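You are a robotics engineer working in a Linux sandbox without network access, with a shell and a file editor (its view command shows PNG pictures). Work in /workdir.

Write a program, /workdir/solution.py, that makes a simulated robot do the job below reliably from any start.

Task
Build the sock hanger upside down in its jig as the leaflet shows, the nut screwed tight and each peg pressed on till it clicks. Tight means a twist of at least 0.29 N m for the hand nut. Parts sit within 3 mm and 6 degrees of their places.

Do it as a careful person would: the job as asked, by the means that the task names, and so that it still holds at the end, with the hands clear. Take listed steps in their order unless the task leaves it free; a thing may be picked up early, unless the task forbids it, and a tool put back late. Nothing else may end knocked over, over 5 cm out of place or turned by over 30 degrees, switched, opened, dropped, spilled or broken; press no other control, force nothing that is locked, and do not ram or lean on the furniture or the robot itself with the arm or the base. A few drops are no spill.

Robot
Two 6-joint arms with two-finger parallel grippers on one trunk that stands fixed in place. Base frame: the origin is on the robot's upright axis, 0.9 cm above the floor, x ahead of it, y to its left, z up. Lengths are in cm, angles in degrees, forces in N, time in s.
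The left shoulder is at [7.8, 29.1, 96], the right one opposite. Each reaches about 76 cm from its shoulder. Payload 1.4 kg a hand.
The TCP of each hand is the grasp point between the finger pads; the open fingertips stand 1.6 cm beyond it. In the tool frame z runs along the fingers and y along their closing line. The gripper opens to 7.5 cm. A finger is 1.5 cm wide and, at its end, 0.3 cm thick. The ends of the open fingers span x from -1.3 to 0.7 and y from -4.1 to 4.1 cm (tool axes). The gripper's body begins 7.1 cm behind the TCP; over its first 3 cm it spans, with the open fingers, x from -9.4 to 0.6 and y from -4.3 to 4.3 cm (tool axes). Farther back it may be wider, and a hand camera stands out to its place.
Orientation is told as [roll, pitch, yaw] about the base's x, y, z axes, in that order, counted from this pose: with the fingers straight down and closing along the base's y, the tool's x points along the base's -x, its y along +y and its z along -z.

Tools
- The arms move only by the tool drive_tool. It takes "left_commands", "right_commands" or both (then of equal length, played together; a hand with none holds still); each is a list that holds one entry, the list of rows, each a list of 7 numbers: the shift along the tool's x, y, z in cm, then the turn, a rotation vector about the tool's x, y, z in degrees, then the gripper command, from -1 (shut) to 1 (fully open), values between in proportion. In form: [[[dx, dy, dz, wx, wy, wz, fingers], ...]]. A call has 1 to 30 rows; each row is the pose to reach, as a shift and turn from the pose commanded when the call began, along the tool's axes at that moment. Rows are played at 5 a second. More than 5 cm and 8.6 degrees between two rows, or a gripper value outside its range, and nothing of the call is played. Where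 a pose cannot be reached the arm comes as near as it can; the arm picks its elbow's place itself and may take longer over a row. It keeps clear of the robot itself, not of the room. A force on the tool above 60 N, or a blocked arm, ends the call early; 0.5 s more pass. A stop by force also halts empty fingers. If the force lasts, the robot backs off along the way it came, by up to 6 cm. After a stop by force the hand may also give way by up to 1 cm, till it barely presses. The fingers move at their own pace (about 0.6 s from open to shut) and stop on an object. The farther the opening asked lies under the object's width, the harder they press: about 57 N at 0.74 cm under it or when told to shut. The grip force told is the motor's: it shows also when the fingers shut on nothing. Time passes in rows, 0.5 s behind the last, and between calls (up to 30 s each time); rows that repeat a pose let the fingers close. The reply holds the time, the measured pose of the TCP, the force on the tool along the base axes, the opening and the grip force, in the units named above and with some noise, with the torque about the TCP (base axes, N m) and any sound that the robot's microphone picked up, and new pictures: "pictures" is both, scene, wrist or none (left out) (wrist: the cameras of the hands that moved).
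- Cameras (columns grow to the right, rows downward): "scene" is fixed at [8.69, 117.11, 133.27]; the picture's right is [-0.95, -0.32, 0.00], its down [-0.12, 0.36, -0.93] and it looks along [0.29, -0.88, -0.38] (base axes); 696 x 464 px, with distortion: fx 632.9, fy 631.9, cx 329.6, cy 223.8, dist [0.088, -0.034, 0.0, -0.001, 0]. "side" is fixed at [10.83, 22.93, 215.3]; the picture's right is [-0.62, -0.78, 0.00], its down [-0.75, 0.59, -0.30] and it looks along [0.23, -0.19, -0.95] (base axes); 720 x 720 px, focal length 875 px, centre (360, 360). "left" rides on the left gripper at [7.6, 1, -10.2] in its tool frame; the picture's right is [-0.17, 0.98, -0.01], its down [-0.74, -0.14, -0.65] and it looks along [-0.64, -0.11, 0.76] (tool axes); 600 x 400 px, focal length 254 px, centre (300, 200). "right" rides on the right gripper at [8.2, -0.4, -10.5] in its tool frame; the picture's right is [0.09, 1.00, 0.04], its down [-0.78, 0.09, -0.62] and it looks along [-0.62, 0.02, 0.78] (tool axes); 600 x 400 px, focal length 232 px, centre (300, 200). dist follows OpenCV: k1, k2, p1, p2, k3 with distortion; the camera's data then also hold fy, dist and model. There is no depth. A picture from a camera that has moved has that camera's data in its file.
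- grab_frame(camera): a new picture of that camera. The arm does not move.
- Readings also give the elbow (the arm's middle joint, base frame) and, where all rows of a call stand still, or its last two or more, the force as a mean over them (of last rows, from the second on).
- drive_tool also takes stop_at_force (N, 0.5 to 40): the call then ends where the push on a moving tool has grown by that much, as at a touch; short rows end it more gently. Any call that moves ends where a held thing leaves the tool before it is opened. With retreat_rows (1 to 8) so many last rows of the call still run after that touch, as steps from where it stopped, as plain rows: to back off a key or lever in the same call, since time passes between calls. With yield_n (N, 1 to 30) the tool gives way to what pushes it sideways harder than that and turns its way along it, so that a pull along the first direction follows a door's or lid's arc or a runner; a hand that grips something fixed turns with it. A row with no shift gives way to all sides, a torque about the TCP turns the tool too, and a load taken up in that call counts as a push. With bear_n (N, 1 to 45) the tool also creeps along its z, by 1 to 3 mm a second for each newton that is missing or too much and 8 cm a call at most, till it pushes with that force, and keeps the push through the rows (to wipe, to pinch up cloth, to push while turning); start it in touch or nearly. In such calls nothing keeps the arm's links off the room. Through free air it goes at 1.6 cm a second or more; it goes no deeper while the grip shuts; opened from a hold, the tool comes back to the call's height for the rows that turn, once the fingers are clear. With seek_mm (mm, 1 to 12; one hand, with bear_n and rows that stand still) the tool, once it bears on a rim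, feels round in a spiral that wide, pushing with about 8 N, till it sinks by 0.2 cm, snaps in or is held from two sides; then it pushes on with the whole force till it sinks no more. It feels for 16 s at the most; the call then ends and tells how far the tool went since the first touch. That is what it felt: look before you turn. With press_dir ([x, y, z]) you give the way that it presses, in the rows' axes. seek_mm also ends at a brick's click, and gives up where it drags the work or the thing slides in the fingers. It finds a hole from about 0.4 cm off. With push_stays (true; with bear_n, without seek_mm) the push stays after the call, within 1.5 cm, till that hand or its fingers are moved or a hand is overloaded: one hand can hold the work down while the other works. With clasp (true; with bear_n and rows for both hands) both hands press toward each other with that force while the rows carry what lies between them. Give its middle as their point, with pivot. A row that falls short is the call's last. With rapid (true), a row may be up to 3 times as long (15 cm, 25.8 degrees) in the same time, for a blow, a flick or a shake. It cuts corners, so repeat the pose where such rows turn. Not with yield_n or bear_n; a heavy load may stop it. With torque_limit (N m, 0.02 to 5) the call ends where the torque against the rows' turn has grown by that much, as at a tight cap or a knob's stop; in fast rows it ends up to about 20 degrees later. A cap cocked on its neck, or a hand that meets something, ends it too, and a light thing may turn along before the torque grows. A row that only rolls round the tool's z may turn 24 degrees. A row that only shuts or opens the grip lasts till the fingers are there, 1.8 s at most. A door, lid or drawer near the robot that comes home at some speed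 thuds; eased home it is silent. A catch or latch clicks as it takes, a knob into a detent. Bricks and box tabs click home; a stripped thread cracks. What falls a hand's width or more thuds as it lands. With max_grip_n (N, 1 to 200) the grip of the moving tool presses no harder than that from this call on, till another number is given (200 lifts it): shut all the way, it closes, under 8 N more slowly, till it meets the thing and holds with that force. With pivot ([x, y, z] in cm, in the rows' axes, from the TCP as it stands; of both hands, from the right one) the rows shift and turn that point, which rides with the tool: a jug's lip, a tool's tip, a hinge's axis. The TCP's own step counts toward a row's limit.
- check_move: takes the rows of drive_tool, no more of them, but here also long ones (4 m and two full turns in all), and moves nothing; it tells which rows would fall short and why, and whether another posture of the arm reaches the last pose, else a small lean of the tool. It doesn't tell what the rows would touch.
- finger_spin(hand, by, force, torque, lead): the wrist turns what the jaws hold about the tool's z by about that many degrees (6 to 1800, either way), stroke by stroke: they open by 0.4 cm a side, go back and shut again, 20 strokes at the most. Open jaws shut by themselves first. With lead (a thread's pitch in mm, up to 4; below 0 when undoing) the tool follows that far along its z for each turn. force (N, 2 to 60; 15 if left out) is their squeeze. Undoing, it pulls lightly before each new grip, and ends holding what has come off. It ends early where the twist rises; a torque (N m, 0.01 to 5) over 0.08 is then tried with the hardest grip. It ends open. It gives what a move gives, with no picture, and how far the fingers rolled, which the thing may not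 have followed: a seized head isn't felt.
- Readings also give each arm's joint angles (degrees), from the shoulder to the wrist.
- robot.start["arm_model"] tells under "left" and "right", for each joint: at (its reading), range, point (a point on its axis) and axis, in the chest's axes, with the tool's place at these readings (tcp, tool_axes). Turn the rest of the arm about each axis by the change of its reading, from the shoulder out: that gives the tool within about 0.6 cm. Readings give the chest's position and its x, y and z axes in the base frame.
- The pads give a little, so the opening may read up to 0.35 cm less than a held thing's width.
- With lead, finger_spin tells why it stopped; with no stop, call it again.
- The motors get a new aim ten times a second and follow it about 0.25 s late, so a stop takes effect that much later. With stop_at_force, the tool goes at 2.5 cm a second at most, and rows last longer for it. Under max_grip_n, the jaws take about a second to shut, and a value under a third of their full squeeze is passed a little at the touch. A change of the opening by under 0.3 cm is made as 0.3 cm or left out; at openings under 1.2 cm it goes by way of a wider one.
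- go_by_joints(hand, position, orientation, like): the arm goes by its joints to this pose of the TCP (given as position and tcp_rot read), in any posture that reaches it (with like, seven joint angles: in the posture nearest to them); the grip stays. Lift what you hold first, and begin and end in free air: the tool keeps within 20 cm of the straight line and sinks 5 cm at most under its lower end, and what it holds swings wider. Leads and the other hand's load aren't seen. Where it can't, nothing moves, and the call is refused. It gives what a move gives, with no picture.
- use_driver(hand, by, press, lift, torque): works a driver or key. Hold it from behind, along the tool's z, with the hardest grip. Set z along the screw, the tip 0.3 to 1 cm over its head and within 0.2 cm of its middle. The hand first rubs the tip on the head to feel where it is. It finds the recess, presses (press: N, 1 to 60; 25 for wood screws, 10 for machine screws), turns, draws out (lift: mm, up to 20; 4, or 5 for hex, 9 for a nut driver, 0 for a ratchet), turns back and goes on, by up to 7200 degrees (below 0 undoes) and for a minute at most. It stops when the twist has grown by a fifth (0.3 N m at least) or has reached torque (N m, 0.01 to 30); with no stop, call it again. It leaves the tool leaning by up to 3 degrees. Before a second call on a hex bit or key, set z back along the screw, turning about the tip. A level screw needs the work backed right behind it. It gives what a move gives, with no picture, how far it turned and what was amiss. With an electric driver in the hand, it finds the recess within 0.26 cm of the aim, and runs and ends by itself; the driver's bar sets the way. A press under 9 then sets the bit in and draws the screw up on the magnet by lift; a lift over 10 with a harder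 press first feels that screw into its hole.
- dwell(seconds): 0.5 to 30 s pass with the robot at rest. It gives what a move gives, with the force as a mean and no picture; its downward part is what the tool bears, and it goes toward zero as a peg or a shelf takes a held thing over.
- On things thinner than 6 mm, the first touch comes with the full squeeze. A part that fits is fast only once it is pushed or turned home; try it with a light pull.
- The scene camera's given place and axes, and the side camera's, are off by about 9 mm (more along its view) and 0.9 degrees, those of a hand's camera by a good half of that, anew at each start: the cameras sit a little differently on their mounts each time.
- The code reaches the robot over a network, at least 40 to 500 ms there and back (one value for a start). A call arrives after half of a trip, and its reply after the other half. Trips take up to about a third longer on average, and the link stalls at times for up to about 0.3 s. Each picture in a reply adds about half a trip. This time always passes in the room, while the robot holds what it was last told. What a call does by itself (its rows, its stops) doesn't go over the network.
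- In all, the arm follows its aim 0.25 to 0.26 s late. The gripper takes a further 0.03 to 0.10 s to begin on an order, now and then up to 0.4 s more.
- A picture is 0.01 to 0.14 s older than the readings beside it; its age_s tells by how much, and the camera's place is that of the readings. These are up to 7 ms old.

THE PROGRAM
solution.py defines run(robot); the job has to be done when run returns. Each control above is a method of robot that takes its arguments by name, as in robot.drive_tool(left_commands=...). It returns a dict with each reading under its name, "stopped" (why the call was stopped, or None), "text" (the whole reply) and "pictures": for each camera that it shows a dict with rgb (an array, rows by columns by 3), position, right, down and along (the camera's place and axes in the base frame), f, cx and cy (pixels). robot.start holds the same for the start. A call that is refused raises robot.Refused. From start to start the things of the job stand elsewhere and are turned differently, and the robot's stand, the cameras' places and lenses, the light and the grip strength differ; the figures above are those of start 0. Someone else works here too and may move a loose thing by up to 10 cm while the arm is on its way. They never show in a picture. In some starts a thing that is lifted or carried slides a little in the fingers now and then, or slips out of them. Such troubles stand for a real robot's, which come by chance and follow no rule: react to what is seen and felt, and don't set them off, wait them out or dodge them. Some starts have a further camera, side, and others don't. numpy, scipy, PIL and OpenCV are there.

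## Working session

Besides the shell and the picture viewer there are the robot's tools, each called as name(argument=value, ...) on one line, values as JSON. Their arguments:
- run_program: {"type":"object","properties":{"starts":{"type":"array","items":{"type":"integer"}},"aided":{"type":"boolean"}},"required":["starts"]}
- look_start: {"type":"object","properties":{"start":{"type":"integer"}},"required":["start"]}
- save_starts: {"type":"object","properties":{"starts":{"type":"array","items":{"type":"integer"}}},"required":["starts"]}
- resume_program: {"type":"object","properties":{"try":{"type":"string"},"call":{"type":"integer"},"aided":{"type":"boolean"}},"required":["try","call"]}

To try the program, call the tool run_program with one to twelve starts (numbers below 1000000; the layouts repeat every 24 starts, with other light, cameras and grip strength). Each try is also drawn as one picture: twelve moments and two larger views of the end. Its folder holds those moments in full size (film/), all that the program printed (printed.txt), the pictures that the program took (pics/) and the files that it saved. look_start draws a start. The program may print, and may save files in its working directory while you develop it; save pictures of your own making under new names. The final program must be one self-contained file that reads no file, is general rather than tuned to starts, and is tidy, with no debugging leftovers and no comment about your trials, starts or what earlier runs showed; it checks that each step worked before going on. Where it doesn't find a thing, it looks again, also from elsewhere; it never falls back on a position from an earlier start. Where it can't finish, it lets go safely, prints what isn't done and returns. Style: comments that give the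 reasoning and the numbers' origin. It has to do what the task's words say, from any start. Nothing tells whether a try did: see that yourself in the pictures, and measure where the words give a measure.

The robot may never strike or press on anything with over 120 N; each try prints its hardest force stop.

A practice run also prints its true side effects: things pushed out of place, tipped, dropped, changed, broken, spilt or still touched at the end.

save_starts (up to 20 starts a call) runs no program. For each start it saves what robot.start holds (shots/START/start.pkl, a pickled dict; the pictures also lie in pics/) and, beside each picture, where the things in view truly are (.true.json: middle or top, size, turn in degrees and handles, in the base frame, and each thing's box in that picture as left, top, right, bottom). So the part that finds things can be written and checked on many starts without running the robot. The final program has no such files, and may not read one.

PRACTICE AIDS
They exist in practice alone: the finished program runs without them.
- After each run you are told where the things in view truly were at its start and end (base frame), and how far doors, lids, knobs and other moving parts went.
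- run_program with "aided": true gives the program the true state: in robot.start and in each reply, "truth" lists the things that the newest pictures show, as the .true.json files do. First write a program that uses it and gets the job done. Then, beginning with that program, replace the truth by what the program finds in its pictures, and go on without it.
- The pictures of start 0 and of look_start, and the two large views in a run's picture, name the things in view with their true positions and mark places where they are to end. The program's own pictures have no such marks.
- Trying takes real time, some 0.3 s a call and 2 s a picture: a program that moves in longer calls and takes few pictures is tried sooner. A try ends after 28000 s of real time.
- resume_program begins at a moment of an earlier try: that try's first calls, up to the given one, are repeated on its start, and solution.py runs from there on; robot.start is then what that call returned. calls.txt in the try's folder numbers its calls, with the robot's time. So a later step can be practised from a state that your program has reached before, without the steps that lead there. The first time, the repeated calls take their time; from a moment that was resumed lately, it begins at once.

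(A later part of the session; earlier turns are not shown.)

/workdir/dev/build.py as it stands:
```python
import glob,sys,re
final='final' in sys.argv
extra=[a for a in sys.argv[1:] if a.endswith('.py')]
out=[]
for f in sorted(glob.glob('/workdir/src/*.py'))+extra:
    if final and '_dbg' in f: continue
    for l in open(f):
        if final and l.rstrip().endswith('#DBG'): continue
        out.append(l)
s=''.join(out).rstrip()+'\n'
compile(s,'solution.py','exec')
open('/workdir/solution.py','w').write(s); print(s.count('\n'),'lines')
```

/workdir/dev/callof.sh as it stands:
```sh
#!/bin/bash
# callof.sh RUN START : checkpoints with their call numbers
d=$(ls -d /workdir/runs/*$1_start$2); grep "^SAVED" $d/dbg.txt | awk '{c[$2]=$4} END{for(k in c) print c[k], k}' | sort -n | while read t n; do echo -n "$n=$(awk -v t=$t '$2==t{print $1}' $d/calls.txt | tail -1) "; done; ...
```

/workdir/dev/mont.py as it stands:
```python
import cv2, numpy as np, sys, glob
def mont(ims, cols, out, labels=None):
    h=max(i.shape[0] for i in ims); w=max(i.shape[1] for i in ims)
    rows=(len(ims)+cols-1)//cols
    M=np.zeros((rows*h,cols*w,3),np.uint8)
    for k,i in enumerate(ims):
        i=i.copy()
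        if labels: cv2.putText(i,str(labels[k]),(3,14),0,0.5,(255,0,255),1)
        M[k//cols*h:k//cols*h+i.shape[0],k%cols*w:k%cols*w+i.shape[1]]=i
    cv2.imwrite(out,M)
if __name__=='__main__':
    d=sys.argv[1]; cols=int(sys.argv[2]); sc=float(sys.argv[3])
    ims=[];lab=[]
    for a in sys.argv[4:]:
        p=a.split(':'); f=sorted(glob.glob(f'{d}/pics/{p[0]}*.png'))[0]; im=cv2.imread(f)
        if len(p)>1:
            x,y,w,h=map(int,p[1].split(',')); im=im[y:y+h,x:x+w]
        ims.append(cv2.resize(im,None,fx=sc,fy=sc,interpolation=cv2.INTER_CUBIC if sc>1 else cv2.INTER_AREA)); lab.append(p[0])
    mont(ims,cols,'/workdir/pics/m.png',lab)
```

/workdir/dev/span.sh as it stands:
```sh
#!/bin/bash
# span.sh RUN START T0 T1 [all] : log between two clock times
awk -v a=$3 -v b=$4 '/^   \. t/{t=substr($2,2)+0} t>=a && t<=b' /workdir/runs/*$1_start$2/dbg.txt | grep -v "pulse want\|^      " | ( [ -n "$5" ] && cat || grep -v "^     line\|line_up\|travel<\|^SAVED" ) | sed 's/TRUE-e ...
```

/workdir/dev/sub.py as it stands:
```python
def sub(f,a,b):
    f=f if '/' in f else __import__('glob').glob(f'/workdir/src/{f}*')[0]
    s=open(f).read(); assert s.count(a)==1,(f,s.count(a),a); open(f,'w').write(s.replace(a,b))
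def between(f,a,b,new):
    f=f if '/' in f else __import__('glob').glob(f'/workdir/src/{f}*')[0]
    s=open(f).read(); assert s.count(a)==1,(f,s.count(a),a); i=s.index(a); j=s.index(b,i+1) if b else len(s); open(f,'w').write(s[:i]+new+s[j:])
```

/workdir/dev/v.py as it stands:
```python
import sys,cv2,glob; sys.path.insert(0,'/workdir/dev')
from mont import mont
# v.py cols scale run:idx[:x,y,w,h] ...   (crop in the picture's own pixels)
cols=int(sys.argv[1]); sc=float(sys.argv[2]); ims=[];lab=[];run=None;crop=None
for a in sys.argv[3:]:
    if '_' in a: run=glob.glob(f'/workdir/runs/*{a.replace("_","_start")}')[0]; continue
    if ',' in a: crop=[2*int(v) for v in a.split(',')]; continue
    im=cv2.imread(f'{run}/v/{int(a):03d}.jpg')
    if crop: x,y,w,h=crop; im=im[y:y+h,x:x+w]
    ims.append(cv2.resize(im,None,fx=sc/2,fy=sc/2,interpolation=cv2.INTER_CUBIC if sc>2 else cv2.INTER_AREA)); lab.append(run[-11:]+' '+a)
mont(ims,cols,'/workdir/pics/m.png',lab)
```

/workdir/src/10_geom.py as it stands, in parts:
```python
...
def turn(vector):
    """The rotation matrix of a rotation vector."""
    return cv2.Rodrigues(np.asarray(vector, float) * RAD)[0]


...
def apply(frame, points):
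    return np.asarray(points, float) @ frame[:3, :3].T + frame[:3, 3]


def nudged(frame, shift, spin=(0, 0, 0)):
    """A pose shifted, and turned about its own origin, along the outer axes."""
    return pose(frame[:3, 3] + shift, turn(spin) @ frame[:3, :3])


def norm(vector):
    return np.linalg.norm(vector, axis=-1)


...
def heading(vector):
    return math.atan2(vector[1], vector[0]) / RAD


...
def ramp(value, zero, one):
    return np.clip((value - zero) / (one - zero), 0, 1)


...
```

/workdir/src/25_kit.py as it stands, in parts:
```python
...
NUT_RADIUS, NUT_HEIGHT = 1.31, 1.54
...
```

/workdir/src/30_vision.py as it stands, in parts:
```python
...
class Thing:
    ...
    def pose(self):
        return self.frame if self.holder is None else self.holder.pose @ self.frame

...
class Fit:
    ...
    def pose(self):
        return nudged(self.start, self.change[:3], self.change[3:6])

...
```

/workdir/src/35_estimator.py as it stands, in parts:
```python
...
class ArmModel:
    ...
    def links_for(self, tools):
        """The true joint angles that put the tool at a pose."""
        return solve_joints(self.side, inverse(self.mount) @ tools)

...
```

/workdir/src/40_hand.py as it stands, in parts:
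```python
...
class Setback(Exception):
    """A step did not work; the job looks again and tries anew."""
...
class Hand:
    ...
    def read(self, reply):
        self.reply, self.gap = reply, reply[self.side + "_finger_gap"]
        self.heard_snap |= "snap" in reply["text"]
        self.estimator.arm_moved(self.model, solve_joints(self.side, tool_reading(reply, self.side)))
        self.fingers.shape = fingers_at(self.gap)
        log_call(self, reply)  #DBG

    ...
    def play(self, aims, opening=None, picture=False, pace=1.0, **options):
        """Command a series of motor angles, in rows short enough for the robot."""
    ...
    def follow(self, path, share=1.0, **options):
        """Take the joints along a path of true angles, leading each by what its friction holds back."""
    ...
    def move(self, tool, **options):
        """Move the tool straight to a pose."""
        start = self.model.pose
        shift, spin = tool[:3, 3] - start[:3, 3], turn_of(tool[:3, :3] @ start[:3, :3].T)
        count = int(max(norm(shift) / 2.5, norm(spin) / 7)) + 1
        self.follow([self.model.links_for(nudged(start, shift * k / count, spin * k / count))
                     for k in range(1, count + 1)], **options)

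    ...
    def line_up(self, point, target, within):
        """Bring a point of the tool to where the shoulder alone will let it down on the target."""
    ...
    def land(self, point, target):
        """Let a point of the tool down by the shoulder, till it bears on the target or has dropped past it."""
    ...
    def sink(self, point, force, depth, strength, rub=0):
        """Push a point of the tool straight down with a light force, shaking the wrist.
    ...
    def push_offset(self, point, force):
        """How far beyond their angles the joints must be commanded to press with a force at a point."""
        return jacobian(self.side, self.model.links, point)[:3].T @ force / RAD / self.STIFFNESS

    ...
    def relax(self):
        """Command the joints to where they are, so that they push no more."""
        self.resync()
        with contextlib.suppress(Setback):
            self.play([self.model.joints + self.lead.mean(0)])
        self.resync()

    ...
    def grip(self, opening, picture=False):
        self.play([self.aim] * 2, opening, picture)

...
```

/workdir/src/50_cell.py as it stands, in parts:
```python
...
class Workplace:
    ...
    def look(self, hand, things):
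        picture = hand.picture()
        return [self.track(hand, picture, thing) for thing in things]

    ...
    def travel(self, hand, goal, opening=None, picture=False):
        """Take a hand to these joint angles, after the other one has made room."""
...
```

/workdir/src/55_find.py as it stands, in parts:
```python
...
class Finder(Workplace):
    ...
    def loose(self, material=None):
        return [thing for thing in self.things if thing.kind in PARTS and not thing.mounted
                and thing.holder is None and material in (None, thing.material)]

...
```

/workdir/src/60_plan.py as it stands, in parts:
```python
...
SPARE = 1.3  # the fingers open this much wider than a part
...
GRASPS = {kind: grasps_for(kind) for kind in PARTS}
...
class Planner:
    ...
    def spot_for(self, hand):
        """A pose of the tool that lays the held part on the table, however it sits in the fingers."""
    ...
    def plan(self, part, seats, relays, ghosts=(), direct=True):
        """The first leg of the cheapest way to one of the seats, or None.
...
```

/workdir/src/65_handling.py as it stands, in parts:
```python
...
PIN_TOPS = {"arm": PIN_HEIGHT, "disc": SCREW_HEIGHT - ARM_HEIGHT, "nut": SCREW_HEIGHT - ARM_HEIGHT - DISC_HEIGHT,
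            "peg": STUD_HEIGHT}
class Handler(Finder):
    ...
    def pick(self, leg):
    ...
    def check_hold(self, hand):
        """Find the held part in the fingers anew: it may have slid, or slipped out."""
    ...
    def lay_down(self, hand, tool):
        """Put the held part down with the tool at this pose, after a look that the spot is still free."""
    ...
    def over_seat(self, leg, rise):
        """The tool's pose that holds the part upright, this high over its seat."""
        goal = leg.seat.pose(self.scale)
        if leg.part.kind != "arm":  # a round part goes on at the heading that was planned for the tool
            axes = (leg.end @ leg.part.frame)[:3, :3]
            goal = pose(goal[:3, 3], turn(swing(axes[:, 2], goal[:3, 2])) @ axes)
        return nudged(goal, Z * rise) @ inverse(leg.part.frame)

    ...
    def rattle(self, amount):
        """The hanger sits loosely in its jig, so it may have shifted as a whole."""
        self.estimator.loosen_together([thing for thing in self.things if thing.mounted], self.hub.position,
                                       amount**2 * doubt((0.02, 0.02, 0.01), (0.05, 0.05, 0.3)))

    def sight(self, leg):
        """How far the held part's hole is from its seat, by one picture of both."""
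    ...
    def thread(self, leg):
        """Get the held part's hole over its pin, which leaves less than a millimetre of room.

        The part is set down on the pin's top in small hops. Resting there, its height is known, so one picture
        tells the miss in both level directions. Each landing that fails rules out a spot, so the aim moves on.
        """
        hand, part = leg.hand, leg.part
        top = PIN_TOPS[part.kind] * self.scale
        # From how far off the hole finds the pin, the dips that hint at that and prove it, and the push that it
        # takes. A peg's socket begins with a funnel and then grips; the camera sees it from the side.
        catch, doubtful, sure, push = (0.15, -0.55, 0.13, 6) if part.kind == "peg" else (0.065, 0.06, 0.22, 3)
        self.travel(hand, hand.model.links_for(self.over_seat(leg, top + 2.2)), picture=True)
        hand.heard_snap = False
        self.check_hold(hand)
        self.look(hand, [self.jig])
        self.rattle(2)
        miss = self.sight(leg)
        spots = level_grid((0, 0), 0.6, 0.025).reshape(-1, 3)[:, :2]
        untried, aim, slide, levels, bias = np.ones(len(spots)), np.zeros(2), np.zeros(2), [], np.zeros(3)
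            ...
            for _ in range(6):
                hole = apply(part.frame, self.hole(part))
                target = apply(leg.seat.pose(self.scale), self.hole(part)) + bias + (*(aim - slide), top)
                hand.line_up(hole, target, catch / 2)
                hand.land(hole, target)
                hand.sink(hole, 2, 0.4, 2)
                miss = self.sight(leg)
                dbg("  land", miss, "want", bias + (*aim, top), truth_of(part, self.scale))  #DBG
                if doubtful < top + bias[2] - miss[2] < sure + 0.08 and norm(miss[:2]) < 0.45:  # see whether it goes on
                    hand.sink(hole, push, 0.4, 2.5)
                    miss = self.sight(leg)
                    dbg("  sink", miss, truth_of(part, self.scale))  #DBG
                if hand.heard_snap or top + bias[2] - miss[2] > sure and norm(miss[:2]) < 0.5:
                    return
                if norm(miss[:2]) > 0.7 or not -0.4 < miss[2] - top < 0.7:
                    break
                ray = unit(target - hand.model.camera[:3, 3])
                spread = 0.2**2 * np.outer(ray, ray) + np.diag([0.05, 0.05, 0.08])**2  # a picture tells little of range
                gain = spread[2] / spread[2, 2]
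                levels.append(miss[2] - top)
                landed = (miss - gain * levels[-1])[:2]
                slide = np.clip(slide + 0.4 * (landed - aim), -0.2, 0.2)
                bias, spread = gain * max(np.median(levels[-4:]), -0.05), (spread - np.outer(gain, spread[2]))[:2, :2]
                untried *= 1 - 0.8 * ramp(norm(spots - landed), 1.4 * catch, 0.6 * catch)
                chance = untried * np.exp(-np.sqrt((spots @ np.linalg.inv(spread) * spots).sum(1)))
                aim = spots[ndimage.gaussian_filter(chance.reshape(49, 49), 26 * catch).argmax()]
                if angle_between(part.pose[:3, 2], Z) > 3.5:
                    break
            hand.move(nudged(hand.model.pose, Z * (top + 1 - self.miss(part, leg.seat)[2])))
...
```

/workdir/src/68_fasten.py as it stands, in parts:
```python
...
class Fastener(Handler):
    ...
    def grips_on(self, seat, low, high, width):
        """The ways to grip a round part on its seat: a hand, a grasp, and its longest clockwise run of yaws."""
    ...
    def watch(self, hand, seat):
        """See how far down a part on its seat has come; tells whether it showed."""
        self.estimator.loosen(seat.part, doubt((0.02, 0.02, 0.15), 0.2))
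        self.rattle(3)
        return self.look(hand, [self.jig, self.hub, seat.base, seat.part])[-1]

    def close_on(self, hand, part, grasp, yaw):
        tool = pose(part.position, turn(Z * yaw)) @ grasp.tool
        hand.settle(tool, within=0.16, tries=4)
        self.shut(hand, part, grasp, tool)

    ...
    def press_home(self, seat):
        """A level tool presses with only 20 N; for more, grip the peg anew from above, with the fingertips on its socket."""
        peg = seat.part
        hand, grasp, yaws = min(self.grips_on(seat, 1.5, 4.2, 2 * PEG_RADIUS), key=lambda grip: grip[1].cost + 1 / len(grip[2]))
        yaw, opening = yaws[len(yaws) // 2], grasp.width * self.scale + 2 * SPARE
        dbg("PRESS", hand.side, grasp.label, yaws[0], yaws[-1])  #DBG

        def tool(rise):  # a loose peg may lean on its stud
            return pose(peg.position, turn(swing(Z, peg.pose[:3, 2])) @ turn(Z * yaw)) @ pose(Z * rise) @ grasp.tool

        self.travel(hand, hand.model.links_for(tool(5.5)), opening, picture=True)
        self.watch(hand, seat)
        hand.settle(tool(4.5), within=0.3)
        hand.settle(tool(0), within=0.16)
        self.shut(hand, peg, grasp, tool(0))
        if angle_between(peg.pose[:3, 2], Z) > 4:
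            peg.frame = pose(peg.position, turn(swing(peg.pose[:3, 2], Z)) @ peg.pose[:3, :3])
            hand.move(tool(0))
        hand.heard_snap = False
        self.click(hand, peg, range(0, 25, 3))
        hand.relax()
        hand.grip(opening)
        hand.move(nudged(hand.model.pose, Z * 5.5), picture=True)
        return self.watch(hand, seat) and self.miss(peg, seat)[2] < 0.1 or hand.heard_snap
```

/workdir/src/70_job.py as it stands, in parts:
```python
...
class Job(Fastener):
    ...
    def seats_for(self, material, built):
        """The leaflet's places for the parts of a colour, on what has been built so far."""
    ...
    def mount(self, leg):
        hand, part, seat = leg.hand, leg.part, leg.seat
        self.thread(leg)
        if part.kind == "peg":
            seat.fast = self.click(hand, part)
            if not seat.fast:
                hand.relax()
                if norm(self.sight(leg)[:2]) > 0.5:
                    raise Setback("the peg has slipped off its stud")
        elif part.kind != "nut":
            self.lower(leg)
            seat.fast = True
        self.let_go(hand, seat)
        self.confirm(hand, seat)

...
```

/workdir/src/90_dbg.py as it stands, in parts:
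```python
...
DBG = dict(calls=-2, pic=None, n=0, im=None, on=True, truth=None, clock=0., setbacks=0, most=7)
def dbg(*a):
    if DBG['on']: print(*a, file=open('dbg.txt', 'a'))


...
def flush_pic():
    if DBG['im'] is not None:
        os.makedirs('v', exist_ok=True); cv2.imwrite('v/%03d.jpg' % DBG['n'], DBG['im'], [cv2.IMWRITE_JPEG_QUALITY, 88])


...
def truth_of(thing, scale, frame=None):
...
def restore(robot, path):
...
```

```bash
cd /workdir && grep -n -B12 "SETBACK the peg has slipped" runs/028_start4/dbg.txt | grep " v[0-9]* peg blue" | cut -c1-120; dev/span.sh 028 4 1376 1392 | cut -c1-150 | grep -v "^ press" | head -8; dev/span.sh 028 1 995 1110 | grep -v "^ \. " | cut -c1-130
```

```text
3407-      v429 peg blue sup 0.92 out 118 shown 0.39 sur 0.6 [ 0.01  0.01 -0.01  0.3  -0.28  0.06 -0.  ]
5703-      v582 peg blue sup 0.82 out 131 shown 0.45 sur 0.3 [ 0.   -0.01 -0.    0.   -0.1   0.04  0.  ]
5705-      v582 peg blue sup 0.92 out 46 shown 0.44 sur 0.8 [-0.05  0.02  0.08  0.14 -0.    0.34  0.  ]
5714-      v582 peg blue sup 0.96 out 64 shown 0.75 sur 2.6 [-0.09  0.05 -0.    0.03  0.03  0.35  0.  ]
 . t1380.2 r land [48.82 -9.79 85.55] lag [-0.1 1.5 -0.3 1.1 -0.1 0.1] F [-4.0, -2.0, 5.6] gap 1.02 
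 . t1382.6 r sink [48.86 -9.7 85.51] lag [0.1 1.8 0. 2.5 -0.6 -0.1] F [-3.7, -1.6, 5.1] gap 1.02 
 land [-0.38 -0.19 0.99] want [-0.14 -0.2 1.03] T [0.03 -1.03 0.09] tilt 2/2 foot [82.8, 88.2]
 . t1385.5 r sink [48.72 -9.58 85.22] lag [0. 3. 0.6 7.6 -1. -0. ] F [-3.1, -1.2, 8.0] gap 1.02 
 sink [-0.36 -0.18 0.88] T [0.07 -1.05 0.13] tilt 3/3 foot [82.7, 88.1]
 . t1386.4 r click<mount<carry [48.43 -9.7 84.53] lag [-0. 2.6 1.7 10.4 -0.9 0. ] F [3.5, -0.6, 7.0] gap 1.02 
 . t1387.3 r click<mount<carry [48.39 -9.77 84.44] lag [0.1 2.9 1.9 11.7 -1.2 0. ] F [1.0, 0.1, 9.4] gap 1.02 
 . t1388.1 r click<mount<carry [48.36 -9.77 84.34] lag [0.1 3.3 2.2 13. -1.2 0.1] F [0.5, -0.2, 9.0] gap 1.02 
 hover [-0.12 0.19 1.44] T [0.38 -0.13 -0.18] tilt 1/0 foot [84.8, 90.5]
 land [0.07 0.04 1.08] want [0. 0. 0.96] T [0.38 -0.1 -0.1 ] tilt 3/3 foot [84.5, 90.2]
 sink [0.05 -0.04 0.89] T [0.4 -0.07 -0.1 ] tilt 4/4 foot [84.3, 90.1]
 hover [-0.09 0.06 1.2 ] T [0.43 -0.1 -0.13] tilt 0/0 foot [84.6, 90.3]
 land [0.07 0.02 1.07] want [-0.01 0.01 0.91] T [0.43 -0.11 -0.1 ] tilt 2/2 foot [84.5, 90.2]
 sink [0.01 -0.06 0.89] T [0.39 -0.09 -0.11] tilt 3/2 foot [84.3, 90.1]
 land [-0. 0.01 1.01] want [-0.04 0.09 0.91] T [0.42 -0.11 -0.13] tilt 4/3 foot [84.4, 90.2]
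 sink [0. -0.03 0.88] T [0.45 -0.09 -0.1 ] tilt 4/4 foot [84.3, 90.1]
 hover [-0.11 0.29 1.24] T [0.45 -0.15 -0.16] tilt 1/1 foot [84.6, 90.4]
 land [-0.01 0.01 1. ] want [-0.06 0.11 0.91] T [0.46 -0.16 -0.12] tilt 2/2 foot [84.4, 90.2]
 sink [-0. -0.06 0.87] T [0.39 -0.13 -0.09] tilt 3/3 foot [84.3, 90.1]
 land [-0.02 0.09 1.07] want [-0.04 0.14 0.91] T [0.43 -0.1 -0.19] tilt 5/5 foot [84.4, 90.2]
 sink [-0.04 0.06 0.95] T [0.44 -0.13 -0.16] tilt 5/5 foot [84.3, 90.1]
 hover [0.09 0.15 1.37] T [0.46 -0.03 -0.2 ] tilt 1/1 foot [84.8, 90.5]
 land [0.29 0.22 1.24] want [0.14 0.11 0.91] T [0.43 -0.09 -0.17] tilt 2/1 foot [84.6, 90.4]
 sink [0.3 0.18 1.2 ] T [0.45 -0.09 -0.11] tilt 2/2 foot [84.6, 90.4]
 land [0.05 0.1 1.08] want [0.03 0.17 0.92] T [0.45 -0.15 -0.2 ] tilt 2/2 foot [84.5, 90.2]
 sink [-0.01 -0.04 0.93] T [0.39 -0.1 -0.13] tilt 3/3 foot [84.3, 90.1]
 land [0.03 0.09 1.13] want [0.03 0.17 0.94] T [0.38 -0.16 -0.14] tilt 4/3 foot [84.5, 90.3]
 sink [-0.02 -0.05 0.92] T [0.44 -0.07 -0.12] tilt 5/4 foot [84.3, 90.1]
 hover [-0.07 0.11 1.7 ] T [0.39 -0.11 -0.22] tilt 1/1 foot [85.1, 90.8]
 land [0.2 0.28 1.25] want [0. 0.2 0.94] T [0.39 -0.16 -0.17] tilt 1/1 foot [84.6, 90.4]
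 sink [0.22 0.23 1.21] T [0.37 -0.06 -0.12] tilt 2/1 foot [84.6, 90.4]
```

```bash
cd /workdir && python dev/v.py 4 2.0 028_4 225,90,150,150 428 429 581 582; awk '/^   \. t/{t=substr($2,2)+0} t>=1391 && t<=1395' runs/028_start4/dbg.txt | grep "^   \. " | cut -c1-150
```

```text
   . t1391.5 r click<mount<carry [48.04 -9.81 83.99] lag [-0.1  5.4  3.2 21.1 -1.7  0. ] F [-1.0, -0.8, 16.1] gap 1.02  
   . t1392.3 r click<mount<carry [48.02 -9.82 83.9 ] lag [-0.1  6.   3.7 23.8 -2.   0. ] F [-1.6, -1.1, 19.0] gap 1.02  
   . t1394.0 r relax<mount<carry [48.49 -9.78 84.57] lag [ 0.2 -0.1  0.3  1.2 -0.3  0.3] F [1.7, 0.4, -0.4] gap 1.02  
```

View /workdir/pics/m.png

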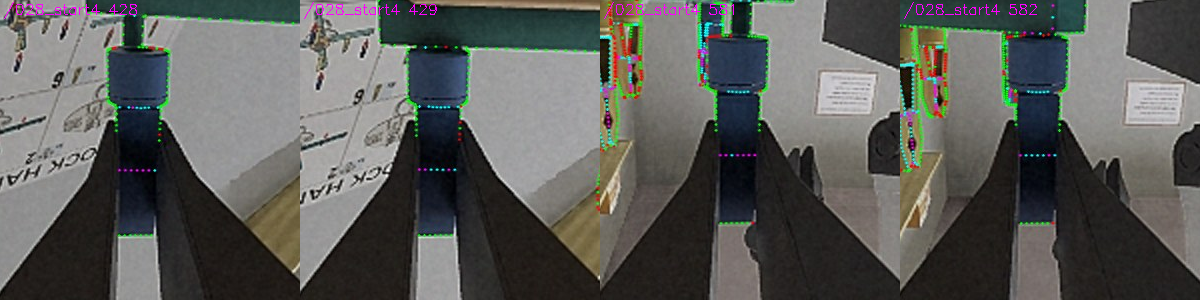

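```bash
cd /workdir && dev/callof.sh 028 4 | tail -22 | head -12; cat > dev/exp7.py <<'EOF'


def stir(hand, point, force, rub):
    joints, tool, at = hand.model.joints, hand.model.pose, apply(hand.model.pose, point)
    step = hand.model.links_for(nudged(tool, -Z * 0.3)) - hand.model.links
    lead = np.where(step < 0, *hand.lead) * ramp(np.abs(step), 0, 0.2) * (0, 1, 1, 0.5, 0, 0)
    down = step + lead + hand.push_offset(at, -Z * force)
    hand.play([joints + down + hand.push_offset(at, turn(Z * 70 * row)[0] * rub * np.interp(row, (0, 9, 14, 21), (0.3, 1, 1, 0))) for row in range(22)], picture=True)


def probe(self, leg):
    hand, part = leg.hand, leg.part
    top = PIN_TOPS[part.kind] * self.scale
    self.travel(hand, hand.model.links_for(self.over_seat(leg, top + 2.2)), picture=True)
    self.check_hold(hand); self.look(hand, [self.jig]); self.rattle(2); self.sight(leg)
    def foot():
        c = apply(part.pose, Z * 2.68 * self.scale)
        return min((t for t in DBG['truth'] if t['name'] == 'swivel peg'), key=lambda t: norm(t['centre'] - c))['foot_top_z'][0]
    for off in [(0, 0), (0.3, 0), (-0.3, 0), (0, 0.3), (0, -0.3), (0.5, 0), (-0.5, 0), (0, 0.5), (0, -0.5)]:
        for _ in range(3):
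            hand.move(self.over_seat(leg, top + 0.8), picture=True)
            miss = self.sight(leg)
            if norm(miss[:2]) < 0.4: break
        hole = apply(part.frame, self.hole(part))
        target = apply(leg.seat.pose(self.scale), self.hole(part)) + (*off, top + 0.1)
        hand.line_up(hole, target, 0.07); hand.land(hole, target); hand.sink(hole, 2, 0.4, 2)
        out = ['EXP', off, 'land', self.sight(leg), foot()]
        for force, rub in ((3, 3), (3, 5), (3, 7)):
            stir(hand, hole, force, rub)
            miss = self.sight(leg)
            out += ['| r%d' % rub, miss, foot()]
            if norm(miss[:2]) > 0.8: break
        dbg(*out)
        hand.relax()
        hand.move(nudged(hand.model.pose, Z * (top + 1 - self.miss(part, leg.seat)[2])))
    self.lay_down(hand, self.planner.spot_for(hand))


def run(robot):
    job, *_ = restore(robot, '/workdir/runs/028_start4/dark1.0.pkl')
    seats = job.seats_for('blue', job.seats)
    try:
        for yaw, seat in ((0, seats[0]), (180, seats[2])):
            job.planner.mistrust.clear()
            for h in job.hands:
                for g in GRASPS['peg']:
                    if g.label[2] != yaw: job.planner.mistrust[h, g] = 30
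            legs = [job.planner.plan(p, [s], False) for p in job.loose('blue') + job.loose('yellow') for s in seats]
            leg = min((l for l in legs if l), key=lambda l: l.cost)
            job.pick(leg); probe(job, leg)
    finally:
        flush_pic()
EOF
python dev/build.py dev/exp7.py; dev/callof.sh 028 4 | grep dark
```

```text
stock=23 teal1.0=60 teal2.0=80 teal3.0=104 teal4.0=118 orange1.0=135 dark0.5=159 dark1.0=276 yellow0.5=358 yellow1.0=375 yellow2.0=403 yellow2.5=448 yellow3.0=467 yellow4.0=567 blue0.5=613 blue1.0=636 blue1.5=1157 blue2.0=1175 blue3.0=1318 blue4.0=1429 red1.0=1461 
2549 lines
stock=23 teal1.0=60 teal2.0=80 teal3.0=104 teal4.0=118 orange1.0=135 dark0.5=159 dark1.0=276 yellow0.5=358 yellow1.0=375 yellow2.0=403 yellow2.5=448 yellow3.0=467 yellow4.0=567 blue0.5=613 blue1.0=636 blue1.5=1157 blue2.0=1175 blue3.0=1318 blue4.0=1429 red1.0=1461 
```

resume_program(try="028_start4", call=276, aided=true)

```text
start 4: the program ran to its end; ended at 1087 s after 234 calls; force stops 0; side effects: none; picture: runs/029_start4/film.png
truly, at the start (base frame, cm): hanger arm middle [25.7, 30.4, 74.4], turned -103.0 degrees; hanger arm middle [42.5, 24.8, 74.4], turned -11.0 degrees; hanger arm middle [38.4, 35.5, 74.4], turned 171.0 degrees; hanger arm middle [38.4, 16.6, 74.4], turned 161.0 degrees; clamp disc middle [62.1, 25.4, 73.8], turned -113.0 degrees; swivel peg middle [35.0, -17.8, 74.1], turned -108.0 degrees; swivel peg middle [30.2, -37.2, 74.1], turned -120.0 degrees; swivel peg middle [49.2, -3.7, 75.0], turned -72.0 degrees; swivel peg middle [22.0, -1.2, 74.1], turned 80.0 degrees; swivel peg middle [49.1, -16.9, 74.9], turned 96.0 degrees; swivel peg middle [33.6, -38.6, 74.1], turned 112.0 degrees; swivel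 peg middle [42.2, -23.3, 74.9], turned 171.0 degrees; swivel peg middle [34.5, -23.5, 74.1], turned -83.0 degrees; hand nut middle [30.8, -1.0, 75.6], turned 59.0 degrees; swivel peg middle [49.4, 17.3, 74.1], turned -168.0 degrees; hanger hub middle [40.0, 0.8, 79.2], turned -93.0 degrees
truly, at the end (base frame, cm): hanger arm middle [45.8, -5.8, 81.9], turned -48.0 degrees; hanger arm middle [46.6, 6.6, 81.9], turned 41.0 degrees; hanger arm middle [34.2, 7.4, 81.9], turned 131.0 degrees; hanger arm middle [33.2, -4.7, 81.9], turned -142.0 degrees; clamp disc middle [40.0, 0.8, 82.4], turned 133.0 degrees; swivel peg middle [35.0, -17.8, 74.1], turned -108.0 degrees; swivel peg middle [30.2, -37.2, 74.1], turned -120.0 degrees; swivel peg middle [32.7, 23.3, 74.1], turned -30.0 degrees; swivel peg middle [22.0, -1.2, 74.1], turned 80.0 degrees; swivel peg middle [49.1, -16.9, 74.9], turned 96.0 degrees; swivel peg middle [33.6, -38.6, 74.1], turned 112.0 degrees; swivel peg middle [28.0, -16.6, 74.1], turned -91.0 degrees; swivel peg middle [34.5, -23.5, 74.1], turned -83.0 degrees; hand nut middle [40.0, 0.9, 84.1], turned 7.0 degrees; swivel peg middle [49.4, 17.3, 74.1], turned -168.0 degrees; pin board middle [45.0, -22.6, 74.1], turned -93.0 degrees
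```

```bash
cd /workdir && grep "EXP\|PICK\|SETBACK" runs/029*/dbg.txt | sed 's/  */ /g; s/\[ /[/g'
```

```text
PICK peg yellow left (2.85, -0.47, 0, -24) (0, 0) [24.24 14.41 74.2 ] cost 1.1 seat
EXP (0, 0) land [-0.04 0.08 0.03] 82.0 | r3 [-0.06 0.05 0.03] 82.0 | r5 [0.03 -0.03 0.05] 82.0 | r7 [-0.03 -0.07 0.06] 82.0
EXP (0.3, 0) land [0.44 -0.21 1.01] 83.0 | r3 [0.51 -0.35 1.01] 83.0 | r5 [0.52 -0.16 0.11] 82.0 | r7 [0.9 0.26 -0.83] 81.0
EXP (-0.3, 0) land [-0.19 -0.24 0.96] 82.9 | r3 [0.43 -0.31 0.02] 82.0 | r5 [0.56 -1.15 0.05] 82.0
EXP (0, 0.3) land [0.01 0.28 1.01] 83.0 | r3 [-0.09 0.23 1. ] 83.0 | r5 [-0.36 0.49 0.1 ] 82.0 | r7 [-0.08 -0.06 0.05] 82.0
EXP (0, -0.3) land [-0.05 -0.37 1. ] 83.0 | r3 [-0.03 -0.42 1.01] 83.0 | r5 [0.18 -0.63 1.04] 82.9 | r7 [-1.74 1.13 -2.46] 79.5
EXP (0.5, 0) land [0.68 -0.29 1. ] 83.0 | r3 [0.74 -0.51 1.02] 83.0
EXP (-0.5, 0) land [-0.5 -0.31 1. ] 82.9 | r3 [-0.47 -0.47 0.99] 82.9 | r5 [-1.05 -0.23 0.08] 82.0
EXP (0, 0.5) land [0.26 0.24 1.01] 82.9 | r3 [0.26 0.11 1.01] 82.9 | r5 [-0.01 0. 0.11] 82.0 | r7 [0.01 -0.07 0.09] 82.0
EXP (0, -0.5) land [-0.15 -0.66 1.01] 83.0 | r3 [-0.17 -0.77 1.02] 83.0 | r5 [-0.9 -0.67 0.07] 82.0
PICK peg yellow right (2.85, -0.47, 180, 44) (0, 0) [44.9 -22.97 75.06] cost 1.1 seat
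EXP (0, 0) land [0. -0.07 0.21] 82.0 | r3 [-0.01 -0.02 0.2 ] 82.0 | r5 [0.03 -0.04 0.23] 82.0 | r7 [-0.08 0.16 0.31] 82.0
EXP (0.3, 0) land [0.24 0.28 1.29] 82.9 | r3 [0.26 0.29 1.29] 82.9 | r5 [0.25 0.3 1.31] 82.9 | r7 [0.23 0.56 1.38] 82.9
EXP (-0.3, 0) land [-0.07 0.13 0.46] 82.0 | r3 [0.07 -0.01 0.42] 82.0 | r5 [-0.02 0.11 0.43] 82.0 | r7 [0.09 -0.02 0.47] 82.0
EXP (0, 0.3) land [-0.12 0.82 1.43] 82.9 | r3 [-0.11 0.83 1.43] 82.9
EXP (0, -0.3) land [0.07 -0.04 0.55] 82.0 | r3 [0.08 -0.03 0.53] 82.0 | r5 [0.1 -0.03 0.53] 82.0 | r7 [0.11 -0.04 0.57] 82.0
EXP (0.5, 0) land [0.13 0.07 1.44] 82.9 | r3 [0.1 -0.11 0.64] 82.0 | r5 [0.1 -0.06 0.63] 82.0 | r7 [0.1 -0.07 0.63] 82.0
EXP (-0.5, 0) land [-0.5 0.66 0.72] 82.0 | r3 [-0.53 0.76 0.65] 82.0
EXP (0, 0.5) land [-0.38 0.81 0.68] 82.0 | r3 [-0.39 0.84 0.67] 82.0
EXP (0, -0.5) land [-0.07 0.15 1.62] 82.9 | r3 [-0.08 0.16 1.6 ] 82.9 | r5 [-0.1 0.22 1.62] 82.9 | r7 [-0.18 0.56 1.67] 82.9
```

```bash
cd /workdir && cat > /tmp/e.py <<'EOF'
exec(open('/workdir/dev/sub.py').read())
sub('65','''        """Get the held part's hole over its pin, which leaves less than a millimetre of room.
''','''        """Get the held part's hole over its pin, which leaves about a millimetre of room; gives the height of its landing.
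''')
sub('65','''        # takes. A peg's socket begins with a funnel and then grips; the camera sees it from the side.
        catch, doubtful, sure, push = (0.15, -0.55, 0.13, 6) if part.kind == "peg" else (0.065, 0.06, 0.22, 3)''',
'''        # takes. A peg's socket grips its stud at once, so only its giving way to a push tells that it is on.
        catch, doubtful, sure, push = (0.14, (-0.6, 0.6), 0.15, 8) if part.kind == "peg" else (0.065, (0.06, 0.3), 0.22, 3)''')
between('65','                if doubtful < top','                ray = unit','''                level = miss[2]
                if doubtful[0] < top + bias[2] - level < doubtful[1] and norm(miss[:2]) < 0.45:  # see whether it goes on
                    hand.sink(hole, push, 0.4, 2.5)
                    miss = self.sight(leg)
                    dbg("  sink", miss, truth_of(part, self.scale))  #DBG
                beside = norm(miss[:2]) > 0.5 or part.kind == "peg" and max(top + bias[2], level) - miss[2] > 0.7
                if hand.heard_snap or max(top + bias[2], level) - miss[2] > sure and not beside:
                    return level
                if norm(miss[:2]) > 0.7 or not -0.4 < miss[2] - top < 0.8:
                    break
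''')
sub('65','''                levels.append(miss[2] - top)
                landed = (miss - gain * levels[-1])[:2]''','''                levels.append(level - top)
                landed = (miss - gain * (miss[2] - top))[:2]''')
sub('70','        self.thread(leg)\n','        level = self.thread(leg)\n')
sub('70','''                if norm(self.sight(leg)[:2]) > 0.5:
                    raise Setback("the peg has slipped off its stud")''','''                miss = self.sight(leg)
                dbg("  pressed", miss, "level %.2f" % level, truth_of(part, self.scale))  #DBG
                if norm(miss[:2]) > 0.5 or not 0.12 < level - miss[2] < 0.8:
                    raise Setback("the peg is not on its stud")''')
sub('68','''        return self.watch(hand, seat) and self.miss(peg, seat)[2] < 0.1 or hand.heard_snap''','''        return self.watch(hand, seat) and norm(self.miss(peg, seat)) < 0.15 or hand.heard_snap''')
EOF
python /tmp/e.py; dev/span.sh 028 2 640 700 | cut -c1-230 | grep -v pulse; dev/span.sh 028 1 1688 1702 all | cut -c1-150
```

```text
 . t645.8 l turn_till<tighten [40.65 2.73 85.91] lag [-0.1 -1.4 0.8 -0.5 1.4 8.4] F [7.6, -8.0, 1.7] gap 2.48 
 . t647.3 l turn_till<tighten [41. 3.07 85.89] lag [0. -1.9 1.4 -1.1 1.4 9.1] F [5.1, -8.8, 0.2] gap 2.5 
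 . t648.4 l relax<tighten<fill [40.93 3.04 85.87] lag [0.1 -0.3 -0.2 -0.2 0.1 0.2] F [-1.4, 0.7, -0.2] gap 2.5 
 . t649.7 l grip<tighten<fill [40.93 3.04 85.86] lag [0.1 -0.3 -0.2 -0.2 0.1 0.3] F [-0.4, 1.4, -2.1] gap 4.5 
 . t653.7 l tighten<fill [40.52 3.02 86. ] lag [0.4 1.4 -0.6 0.7 0.5 -2.3] F [-10.2, 7.3, -0.9] gap 4.5 
 . t657.7 l tighten<fill [40.67 2.44 85.81] lag [0.2 -1.9 0.4 -0.7 0.4 -1.7] F [7.7, -6.1, -1.2] gap 4.5 
 . t659.0 l tighten<fill [40.8 2.4 85.82] lag [-0.3 -2.1 0.8 -1. 0.5 -1.5] F [10.5, -6.9, -0.5] gap 4.5 
 stroke True False [-0.01 0.02 0.12] T [-0.06 0.42 0.07] tilt 0/1 foot [83.7, 86.2]
 at grasp err [0.13 -0.01 0.06] T [-0.06 0.42 0.07] tilt 0/1 foot [83.7, 86.2]
 . t662.7 l grip<shut<close_on [40.73 2.62 85.76] lag [0.1 -0.3 -0.1 -0.4 -0. -0.4] F [5.0, -4.1, 0.7] gap 2.48 
 . t667.3 l turn_till<tighten [42.52 2.63 86.06] lag [-1.8 2.6 -1.2 5.1 -1.8 9.8] F [0.5, 0.7, -0.6] gap 0.0 stopped in row 17 (left hand): the held thing left the tool; the commanded pose i
SETBACK the left arm stopped: stopped in row 17 (left hand): the held thing left the tool; the commanded pose is now the measured one
 . t668.2 l resync<relax<recover<persist [42.56 2.66 86.06] lag [-0. 0. -0. 0.1 -0.1 -0. ] F [-0.8, 0.2, 0.7] gap 0.0 
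 . t669.1 l relax<recover<persist [42.56 2.65 86.05] lag [0.1 -0.2 -0.4 0.1 -0.1 -0.2] F [2.2, -0.3, 0.0] gap 0.0 
 . t670.5 l grip<recover<persist [42.6 2.67 86.04] lag [0.1 -0.2 -0.4 0.2 -0.2 -0.2] F [1.5, -0.4, 0.0] gap 1.3 
 . t672.2 l move<recover [42.56 2.75 88.9 ] lag [-0.1 1. -1.7 1.8 -0.1 -0.1] F [-9.6, 7.3, -3.3] gap 1.3 
 CONFIRM 0.77/0.77 0.58/0.58 shift 0.07 T [-0.13 0.41 0.08] tilt 0/0 foot [83.7, 86.2]
TIGHTEN left (0, 0.4, 0, 0) 75 -156
 stroke True False [-0.01 0.03 0.1 ] T [-0.14 0.38 0.13] tilt 0/0 foot [83.7, 86.2]
 . t681.1 l move<settle [40.77 2.53 85.85] lag [0.1 1.4 0.8 -1.2 1.2 -0.1] F [-0.4, 0.3, 3.2] gap 4.5 
 at grasp err [-0.01 -0.07 -0.23] T [-0.14 0.38 0.13] tilt 0/0 foot [83.7, 86.2]
 . t683.6 l grip<shut<close_on [40.64 2.56 85.41] lag [0.2 -0.5 -0.4 0.2 -0. -0.3] F [-3.1, 3.2, 0.4] gap 2.48 
 . t688.5 l turn_till<tighten [42.41 2.26 85.76] lag [-0.7 1.6 -0. 4.8 -1.1 1.1] F [-1.1, 0.3, 0.1] gap 0.0 stopped in row 18 (left hand): the held thing left the tool; the commanded pose is
SETBACK the left arm stopped: stopped in row 18 (left hand): the held thing left the tool; the commanded pose is now the measured one
 . t689.4 l resync<relax<recover<persist [42.43 2.27 85.74] lag [-0. 0.2 -0.2 0.3 -0. -0. ] F [3.3, -2.3, 0.7] gap 0.0 
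 . t690.4 l relax<recover<persist [42.5 2.26 85.77] lag [-0. -0.4 0.1 -0.2 -0. -0.2] F [5.4, -3.2, 0.7] gap 0.0 
 . t691.9 l grip<recover<persist [42.56 2.29 85.74] lag [-0. -0.5 0.2 -0.2 -0.2 -0.2] F [0.8, -0.5, 0.6] gap 1.3 
 . t693.7 l move<recover [42.44 2.37 88.8 ] lag [-0. 1.1 -1.6 1.4 -0.1 -0.1] F [-11.7, 7.5, -4.0] gap 1.3 
 CONFIRM 0.82/0.83 0.61/0.60 shift 0.06 T [-0.13 0.39 0.11] tilt 0/0 foot [83.7, 86.2]
TIGHTEN left (0, 0.4, 0, 0) 75 -156
 . t1688.3 l travel<travel [16.06 47.22 102.68] lag [0.6 -1. 0.6 1.3 0.3 -1. ] F [3.8, 4.5, 3.5] gap 4.33 ['stops so far: 1, the hardest at 60 N']
 . t1689.0 l rest<travel<pick [16.07 47.15 102.63] lag [0.2 0.1 -0.2 0.1 -0. 0.1] F [2.5, 2.2, 2.6] gap 4.33 ['stops so far: 1, the hardest at 60 N']
 . t1693.5 r travel<pick [59.74 -29.14 79.65] lag [-0.1 2.7 -1.6 -0.2 0.6 0.5] F [1.6, -0.7, 4.5] gap 4.12 ['stops so far: 1, the hardest at 60 N']
 . t1694.8 r move<pick [59.54 -29.36 77.3 ] lag [-0.2 2.6 -3.5 -0.4 1. 1. ] F [-17.2, 4.2, 3.0] gap 4.12 ['stops so far: 1, the hardest at 60 N']
 . t1695.9 r move<pick [59.83 -29.41 78. ] lag [0.5 -1.4 -2.6 1.7 -0.9 0.7] F [-1.7, -0.4, -4.8] gap 4.12 ['stops so far: 1, the hardest at 60 N']
 . t1696.9 r move<pick [59.72 -29.14 77.9 ] lag [0.4 2.9 -2.6 1.6 1.1 -1.1] F [-11.6, 2.8, 2.4] gap 4.12 ['stops so far: 1, the hardest at 60 N']
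 . t1697.9 r move<pick [59.59 -29.11 77.63] lag [-0.3 2.8 -3.3 2.1 1.1 -1. ] F [-15.6, 5.6, 2.1] gap 4.12 ['stops so far: 1, the hardest at 60 N']
SETBACK the hand does not get over the peg
 . t1698.9 r relax<recover<persist [59.54 -29.03 77.57] lag [-0. 0.2 -0.7 0.5 0. -0.2] F [6.7, -1.0, -0.9] gap 4.12 ['stops so far: 1, the hardest at 
 . t1700.0 r grip<recover<persist [59.54 -29.03 77.58] lag [-0. 0.3 -0.7 0.5 0. -0.2] F [8.2, -1.9, 0.1] gap 5.42 ['stops so far: 1, the hardest at 60
 . t1701.2 r move<recover [59.48 -29.01 81.11] lag [-0.1 -1.2 -3. 2.9 -0. -0.1] F [-2.8, 0.4, -3.8] gap 5.42 ['stops so far: 1, the hardest at 60 N']
PICK peg red right (2.85, -0.47, 0, -12) (-30, 0) [59.88 -26.64 75.36] cost 6.4 seat
```

```bash
cd /workdir && dev/span.sh 028 2 700 766 | cut -c1-190 | grep -v "pulse\|relax\|recover"; for s in 1 4 12; do grep -B8 "  TIGHT " runs/028_start$s/dbg.txt | grep "turn_till" | cut -c1-330;grep "turn_till.*torque" runs/028_start$s/dbg.txt | cut -c1-300; done; grep "turn_till.*torque" runs/028_start2/dbg.txt | cut -c1-300; python dev/v.py 4 2.0 028_2 225,90,150,150 277 279 281 283
```

```text
 stroke True False [-0.01 0.02 0.11] T [-0.12 0.4 0.1 ] tilt 0/0 foot [83.7, 86.2]
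 . t706.3 l move<settle [40.84 2.58 85.96] lag [0.3 1.4 1. -1.3 1.1 -0.8] F [-0.9, -0.2, 3.0] gap 4.5 
 at grasp err [0.14 -0.06 0.06] T [-0.12 0.4 0.1 ] tilt 0/0 foot [83.7, 86.2]
 . t708.8 l grip<shut<close_on [40.74 2.57 85.72] lag [0.1 -0.3 -0.2 0.1 0.1 -0.3] F [2.8, -2.2, -0.4] gap 2.45 
 . t713.9 l turn_till<tighten [42.39 2.25 85.93] lag [-1. 2.3 -1.1 5.5 -1. 4.7] F [-0.6, 1.6, -0.4] gap 0.0 stopped in row 18 (left hand): the held thing left the tool; the commanded pose is
SETBACK the left arm stopped: stopped in row 18 (left hand): the held thing left the tool; the commanded pose is now the measured one
 CONFIRM 0.99/0.96 0.65/0.68 shift 0.11 T [-0.11 0.41 0.11] tilt 0/0 foot [83.7, 86.2]
TIGHTEN left (0, 0.4, 0, 0) 75 -156
 stroke True False [-0. 0.02 0.1 ] T [-0.12 0.41 0.12] tilt 0/0 foot [83.7, 86.2]
 . t746.2 l move<settle [40.83 2.6 85.84] lag [0.4 1.4 0.9 -1.1 1.1 -0.8] F [-0.2, -0.6, 3.8] gap 4.5 
 at grasp err [-0.07 0.13 -0.31] T [-0.12 0.41 0.12] tilt 0/0 foot [83.7, 86.2]
 . t750.9 l grip<shut<close_on [40.65 2.71 85.36] lag [0. -0.5 -0.2 0.2 -0.2 -0.1] F [-2.1, 1.5, -0.2] gap 2.45 
 . t753.0 l turn_till<tighten [40.71 2.67 85.38] lag [-4.6 14.2 -24.2 10.3 0.2 94.3] F [0.6, -0.7, 0.6] gap 2.45 stopped in row 5 (left hand): the torque grew by the amount asked; the comman
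 . t756.1 l grip<tighten<fill [40.7 2.63 85.37] lag [0.1 -0.2 -0.2 -0. -0. -0.1] F [-0.2, 1.1, -0.4] gap 4.45 
 . t757.3 l tighten<fill [40.69 2.67 85.68] lag [-0.5 -2.1 0.8 -1.1 1. -1.1] F [10.0, -4.4, -0.1] gap 4.45 
 stroke True True [0. 0.02 0.14] T [-0.06 0.41 0.08] tilt 0/0 foot [83.7, 86.2]
 at grasp err [0.14 0. 0.03] T [-0.06 0.41 0.08] tilt 0/0 foot [83.7, 86.2]
 . t759.9 l grip<shut<close_on [40.71 2.62 85.73] lag [-0. -0.2 -0.2 -0.1 0.1 0. ] F [-2.6, 2.5, -0.1] gap 2.45 
 . t761.9 l turn_till<tighten [40.7 2.58 85.81] lag [-1. 9.3 -14.3 6.1 0.5 48.8] F [-0.5, -0.2, 1.3] gap 2.45 stopped in row 6 (left hand): the torque grew by the amount asked; the commanded
 . t765.1 l grip<tighten<fill [40.71 2.55 85.86] lag [0.1 -0.3 -0.1 -0.1 -0. -0.1] F [1.5, -1.7, 0.0] gap 4.45 
   . t686.6 r turn_till<tighten [49.72 -8.89 87.05] lag [ 0.7  6.2 -9.4 12.7 -3.6 23.3] F [8.9, 6.0, 5.4] gap 2.69 stopped in row 6 (right hand): the torque grew by the amount asked; the commanded pose is now the measured one ['stopped in row 6 (right hand): the torque grew by the amount asked; the 
   . t698.5 r turn_till<tighten [49.99 -9.64 87.18] lag [  2.1 -12.5  21.6 -28.2 -12.7  52.6] F [-1.5, -0.8, 1.1] gap 2.74 stopped in row 5 (right hand): the torque grew by the amount asked; the commanded pose is now the measured one ['stopped in row 5 (right hand): the torque grew by the amount ask
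   . t543.5 l turn_till<tighten [39.63  1.82 85.04] lag [ -3.6 -11.6  18.5  -9.4   0.2  68.6] F [-3.4, 2.8, -0.8] gap 2.55 stopped in row 8 (left hand): the torque grew by the amount asked; the commanded pose is now the measured one ['stopped in row 8 (left hand): the torque grew by the amount asked
   . t568.7 l turn_till<tighten [39.79  1.37 84.82] lag [-1.   1.7 -1.6  0.4 -0.1  9.6] F [0.4, -1.5, 0.2] gap 2.52 stopped in row 30 (left hand): the torque grew by the amount asked; the commanded pose is now the measured one ['stopped in row 30 (left hand): the torque grew by the amount asked; the
   . t433.4 l turn_till<tighten [51.85  3.64 86.71] lag [ 10.5   8.  -13.1  17.1 -44.7  55.4] F [-0.8, 1.1, -0.6] gap 2.72 stopped in row 10 (left hand): the torque grew by the amount asked; the commanded pose is now the measured one ['stopped in row 10 (left hand): the torque grew by the amount ask
   . t609.4 l turn_till<tighten [51.73  3.47 86.19] lag [ 14.2   2.5  -2.4   2.5 -61.8  81.6] F [-7.9, 8.1, -1.1] gap 2.7 stopped in row 6 (left hand): the torque grew by the amount asked; the commanded pose is now the measured one ['stopped in row 6 (left hand): the torque grew by the amount asked;
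   . t638.2 l turn_till<tighten [51.8   3.22 86.12] lag [ 15.9  -6.6  15.7 -19.9 -70.  104.9] F [-9.7, 11.6, -3.0] gap 2.7 stopped in row 4 (left hand): the torque grew by the amount asked; the commanded pose is now the measured one ['stopped in row 4 (left hand): the torque grew by the amount asked
   . t645.9 l turn_till<tighten [51.87  3.32 86.41] lag [  6.2 -15.9  29.9 -39.2 -28.8  51. ] F [-10.2, 9.0, -1.6] gap 2.7 stopped in row 5 (left hand): the torque grew by the amount asked; the commanded pose is now the measured one ['stopped in row 5 (left hand): the torque grew by the amount asked
   . t753.0 l turn_till<tighten [40.71  2.67 85.38] lag [ -4.6  14.2 -24.2  10.3   0.2  94.3] F [0.6, -0.7, 0.6] gap 2.45 stopped in row 5 (left hand): the torque grew by the amount asked; the commanded pose is now the measured one ['stopped in row 5 (left hand): the torque grew by the amount asked;
   . t761.9 l turn_till<tighten [40.7   2.58 85.81] lag [ -1.    9.3 -14.3   6.1   0.5  48.8] F [-0.5, -0.2, 1.3] gap 2.45 stopped in row 6 (left hand): the torque grew by the amount asked; the commanded pose is now the measured one ['stopped in row 6 (left hand): the torque grew by the amount asked
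```

View /workdir/pics/m.png

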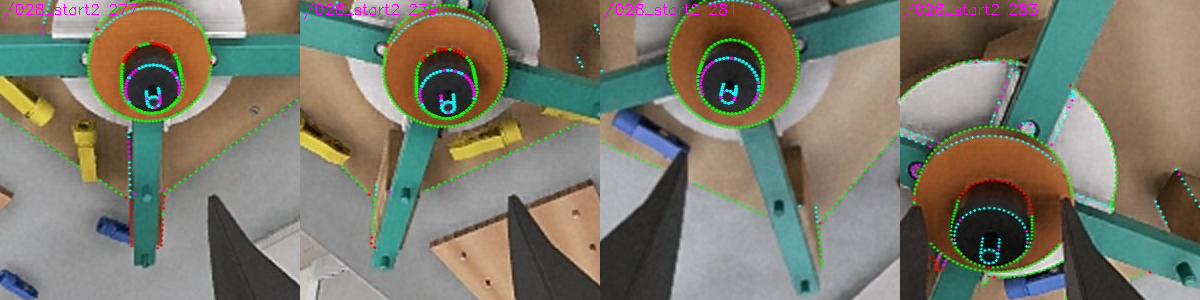

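```bash
cd /workdir && dev/callof.sh 028 2; cat > dev/exp8.py <<'EOF'


def run(robot):
    self, *_ = restore(robot, '/workdir/runs/028_start2/dark1.0.pkl')
    seat = self.seats['dark'][0]; nut = seat.part
    def nutyaw():
        return [t['yaw'] for t in DBG['truth'] if t['name'] in ('hand nut', 'hanger hub')]
    for low, stepdeg, n in ((0.4, 3, 12), (0.1, 3, 12), (0.4, 14, 3)):
        hand, grasp, yaws = max(self.grips_on(seat, low, 1.3, 2 * NUT_RADIUS), key=lambda grip: len(grip[2]) - 8 * grip[1].cost)
        opening = grasp.width * self.scale + 1.5 * SPARE
        def path(angles, rise):
            return [hand.model.links_for(pose(nut.position + Z * rise, turn(Z * yaw)) @ grasp.tool) for yaw in angles]
        self.travel(hand, path(yaws, 3.5)[0], opening, picture=True)
        self.watch(hand, seat)
        self.close_on(hand, nut, grasp, yaws[0])
        dbg('EXP', low, hand.reply[hand.side + '_grip_force'], hand.gap, nutyaw())
        try:
            for k in range(1, n + 1):
                a, b = path([yaws[0] - stepdeg * k + 1, yaws[0] - stepdeg * k], 0)
                hand.follow([b], torque_limit=5, picture=True)
                rate = b - a
                twist = (hand.STIFFNESS * (hand.aim - hand.model.joints - np.where(rate < 0, *hand.lead))) @ rate / 100
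                dbg('EXP', stepdeg * k, 'twist %.2f' % twist, 'M', hand.reply[hand.side + '_moment'], 'turned %.1f' % (yaws[0] - heading(np.cross(hand.model.pose[:3, 1], Z))), hand.model.pose[:3, 3], hand.gap, nutyaw())
        except Setback as e:
            dbg('EXP', e)
        hand.relax(); hand.grip(opening); hand.move(nudged(hand.model.pose, Z * 3.5))
EOF
python dev/build.py dev/exp8.py
```

```text
stock=25 teal1.0=49 teal2.0=68 teal3.0=107 teal4.0=129 orange1.0=151 dark0.5=169 dark1.0=352 yellow1.0=372 yellow2.0=407 yellow3.0=437 yellow4.0=491 blue1.0=529 blue2.0=571 blue3.0=607 blue4.0=628 red1.0=650 
2527 lines
```

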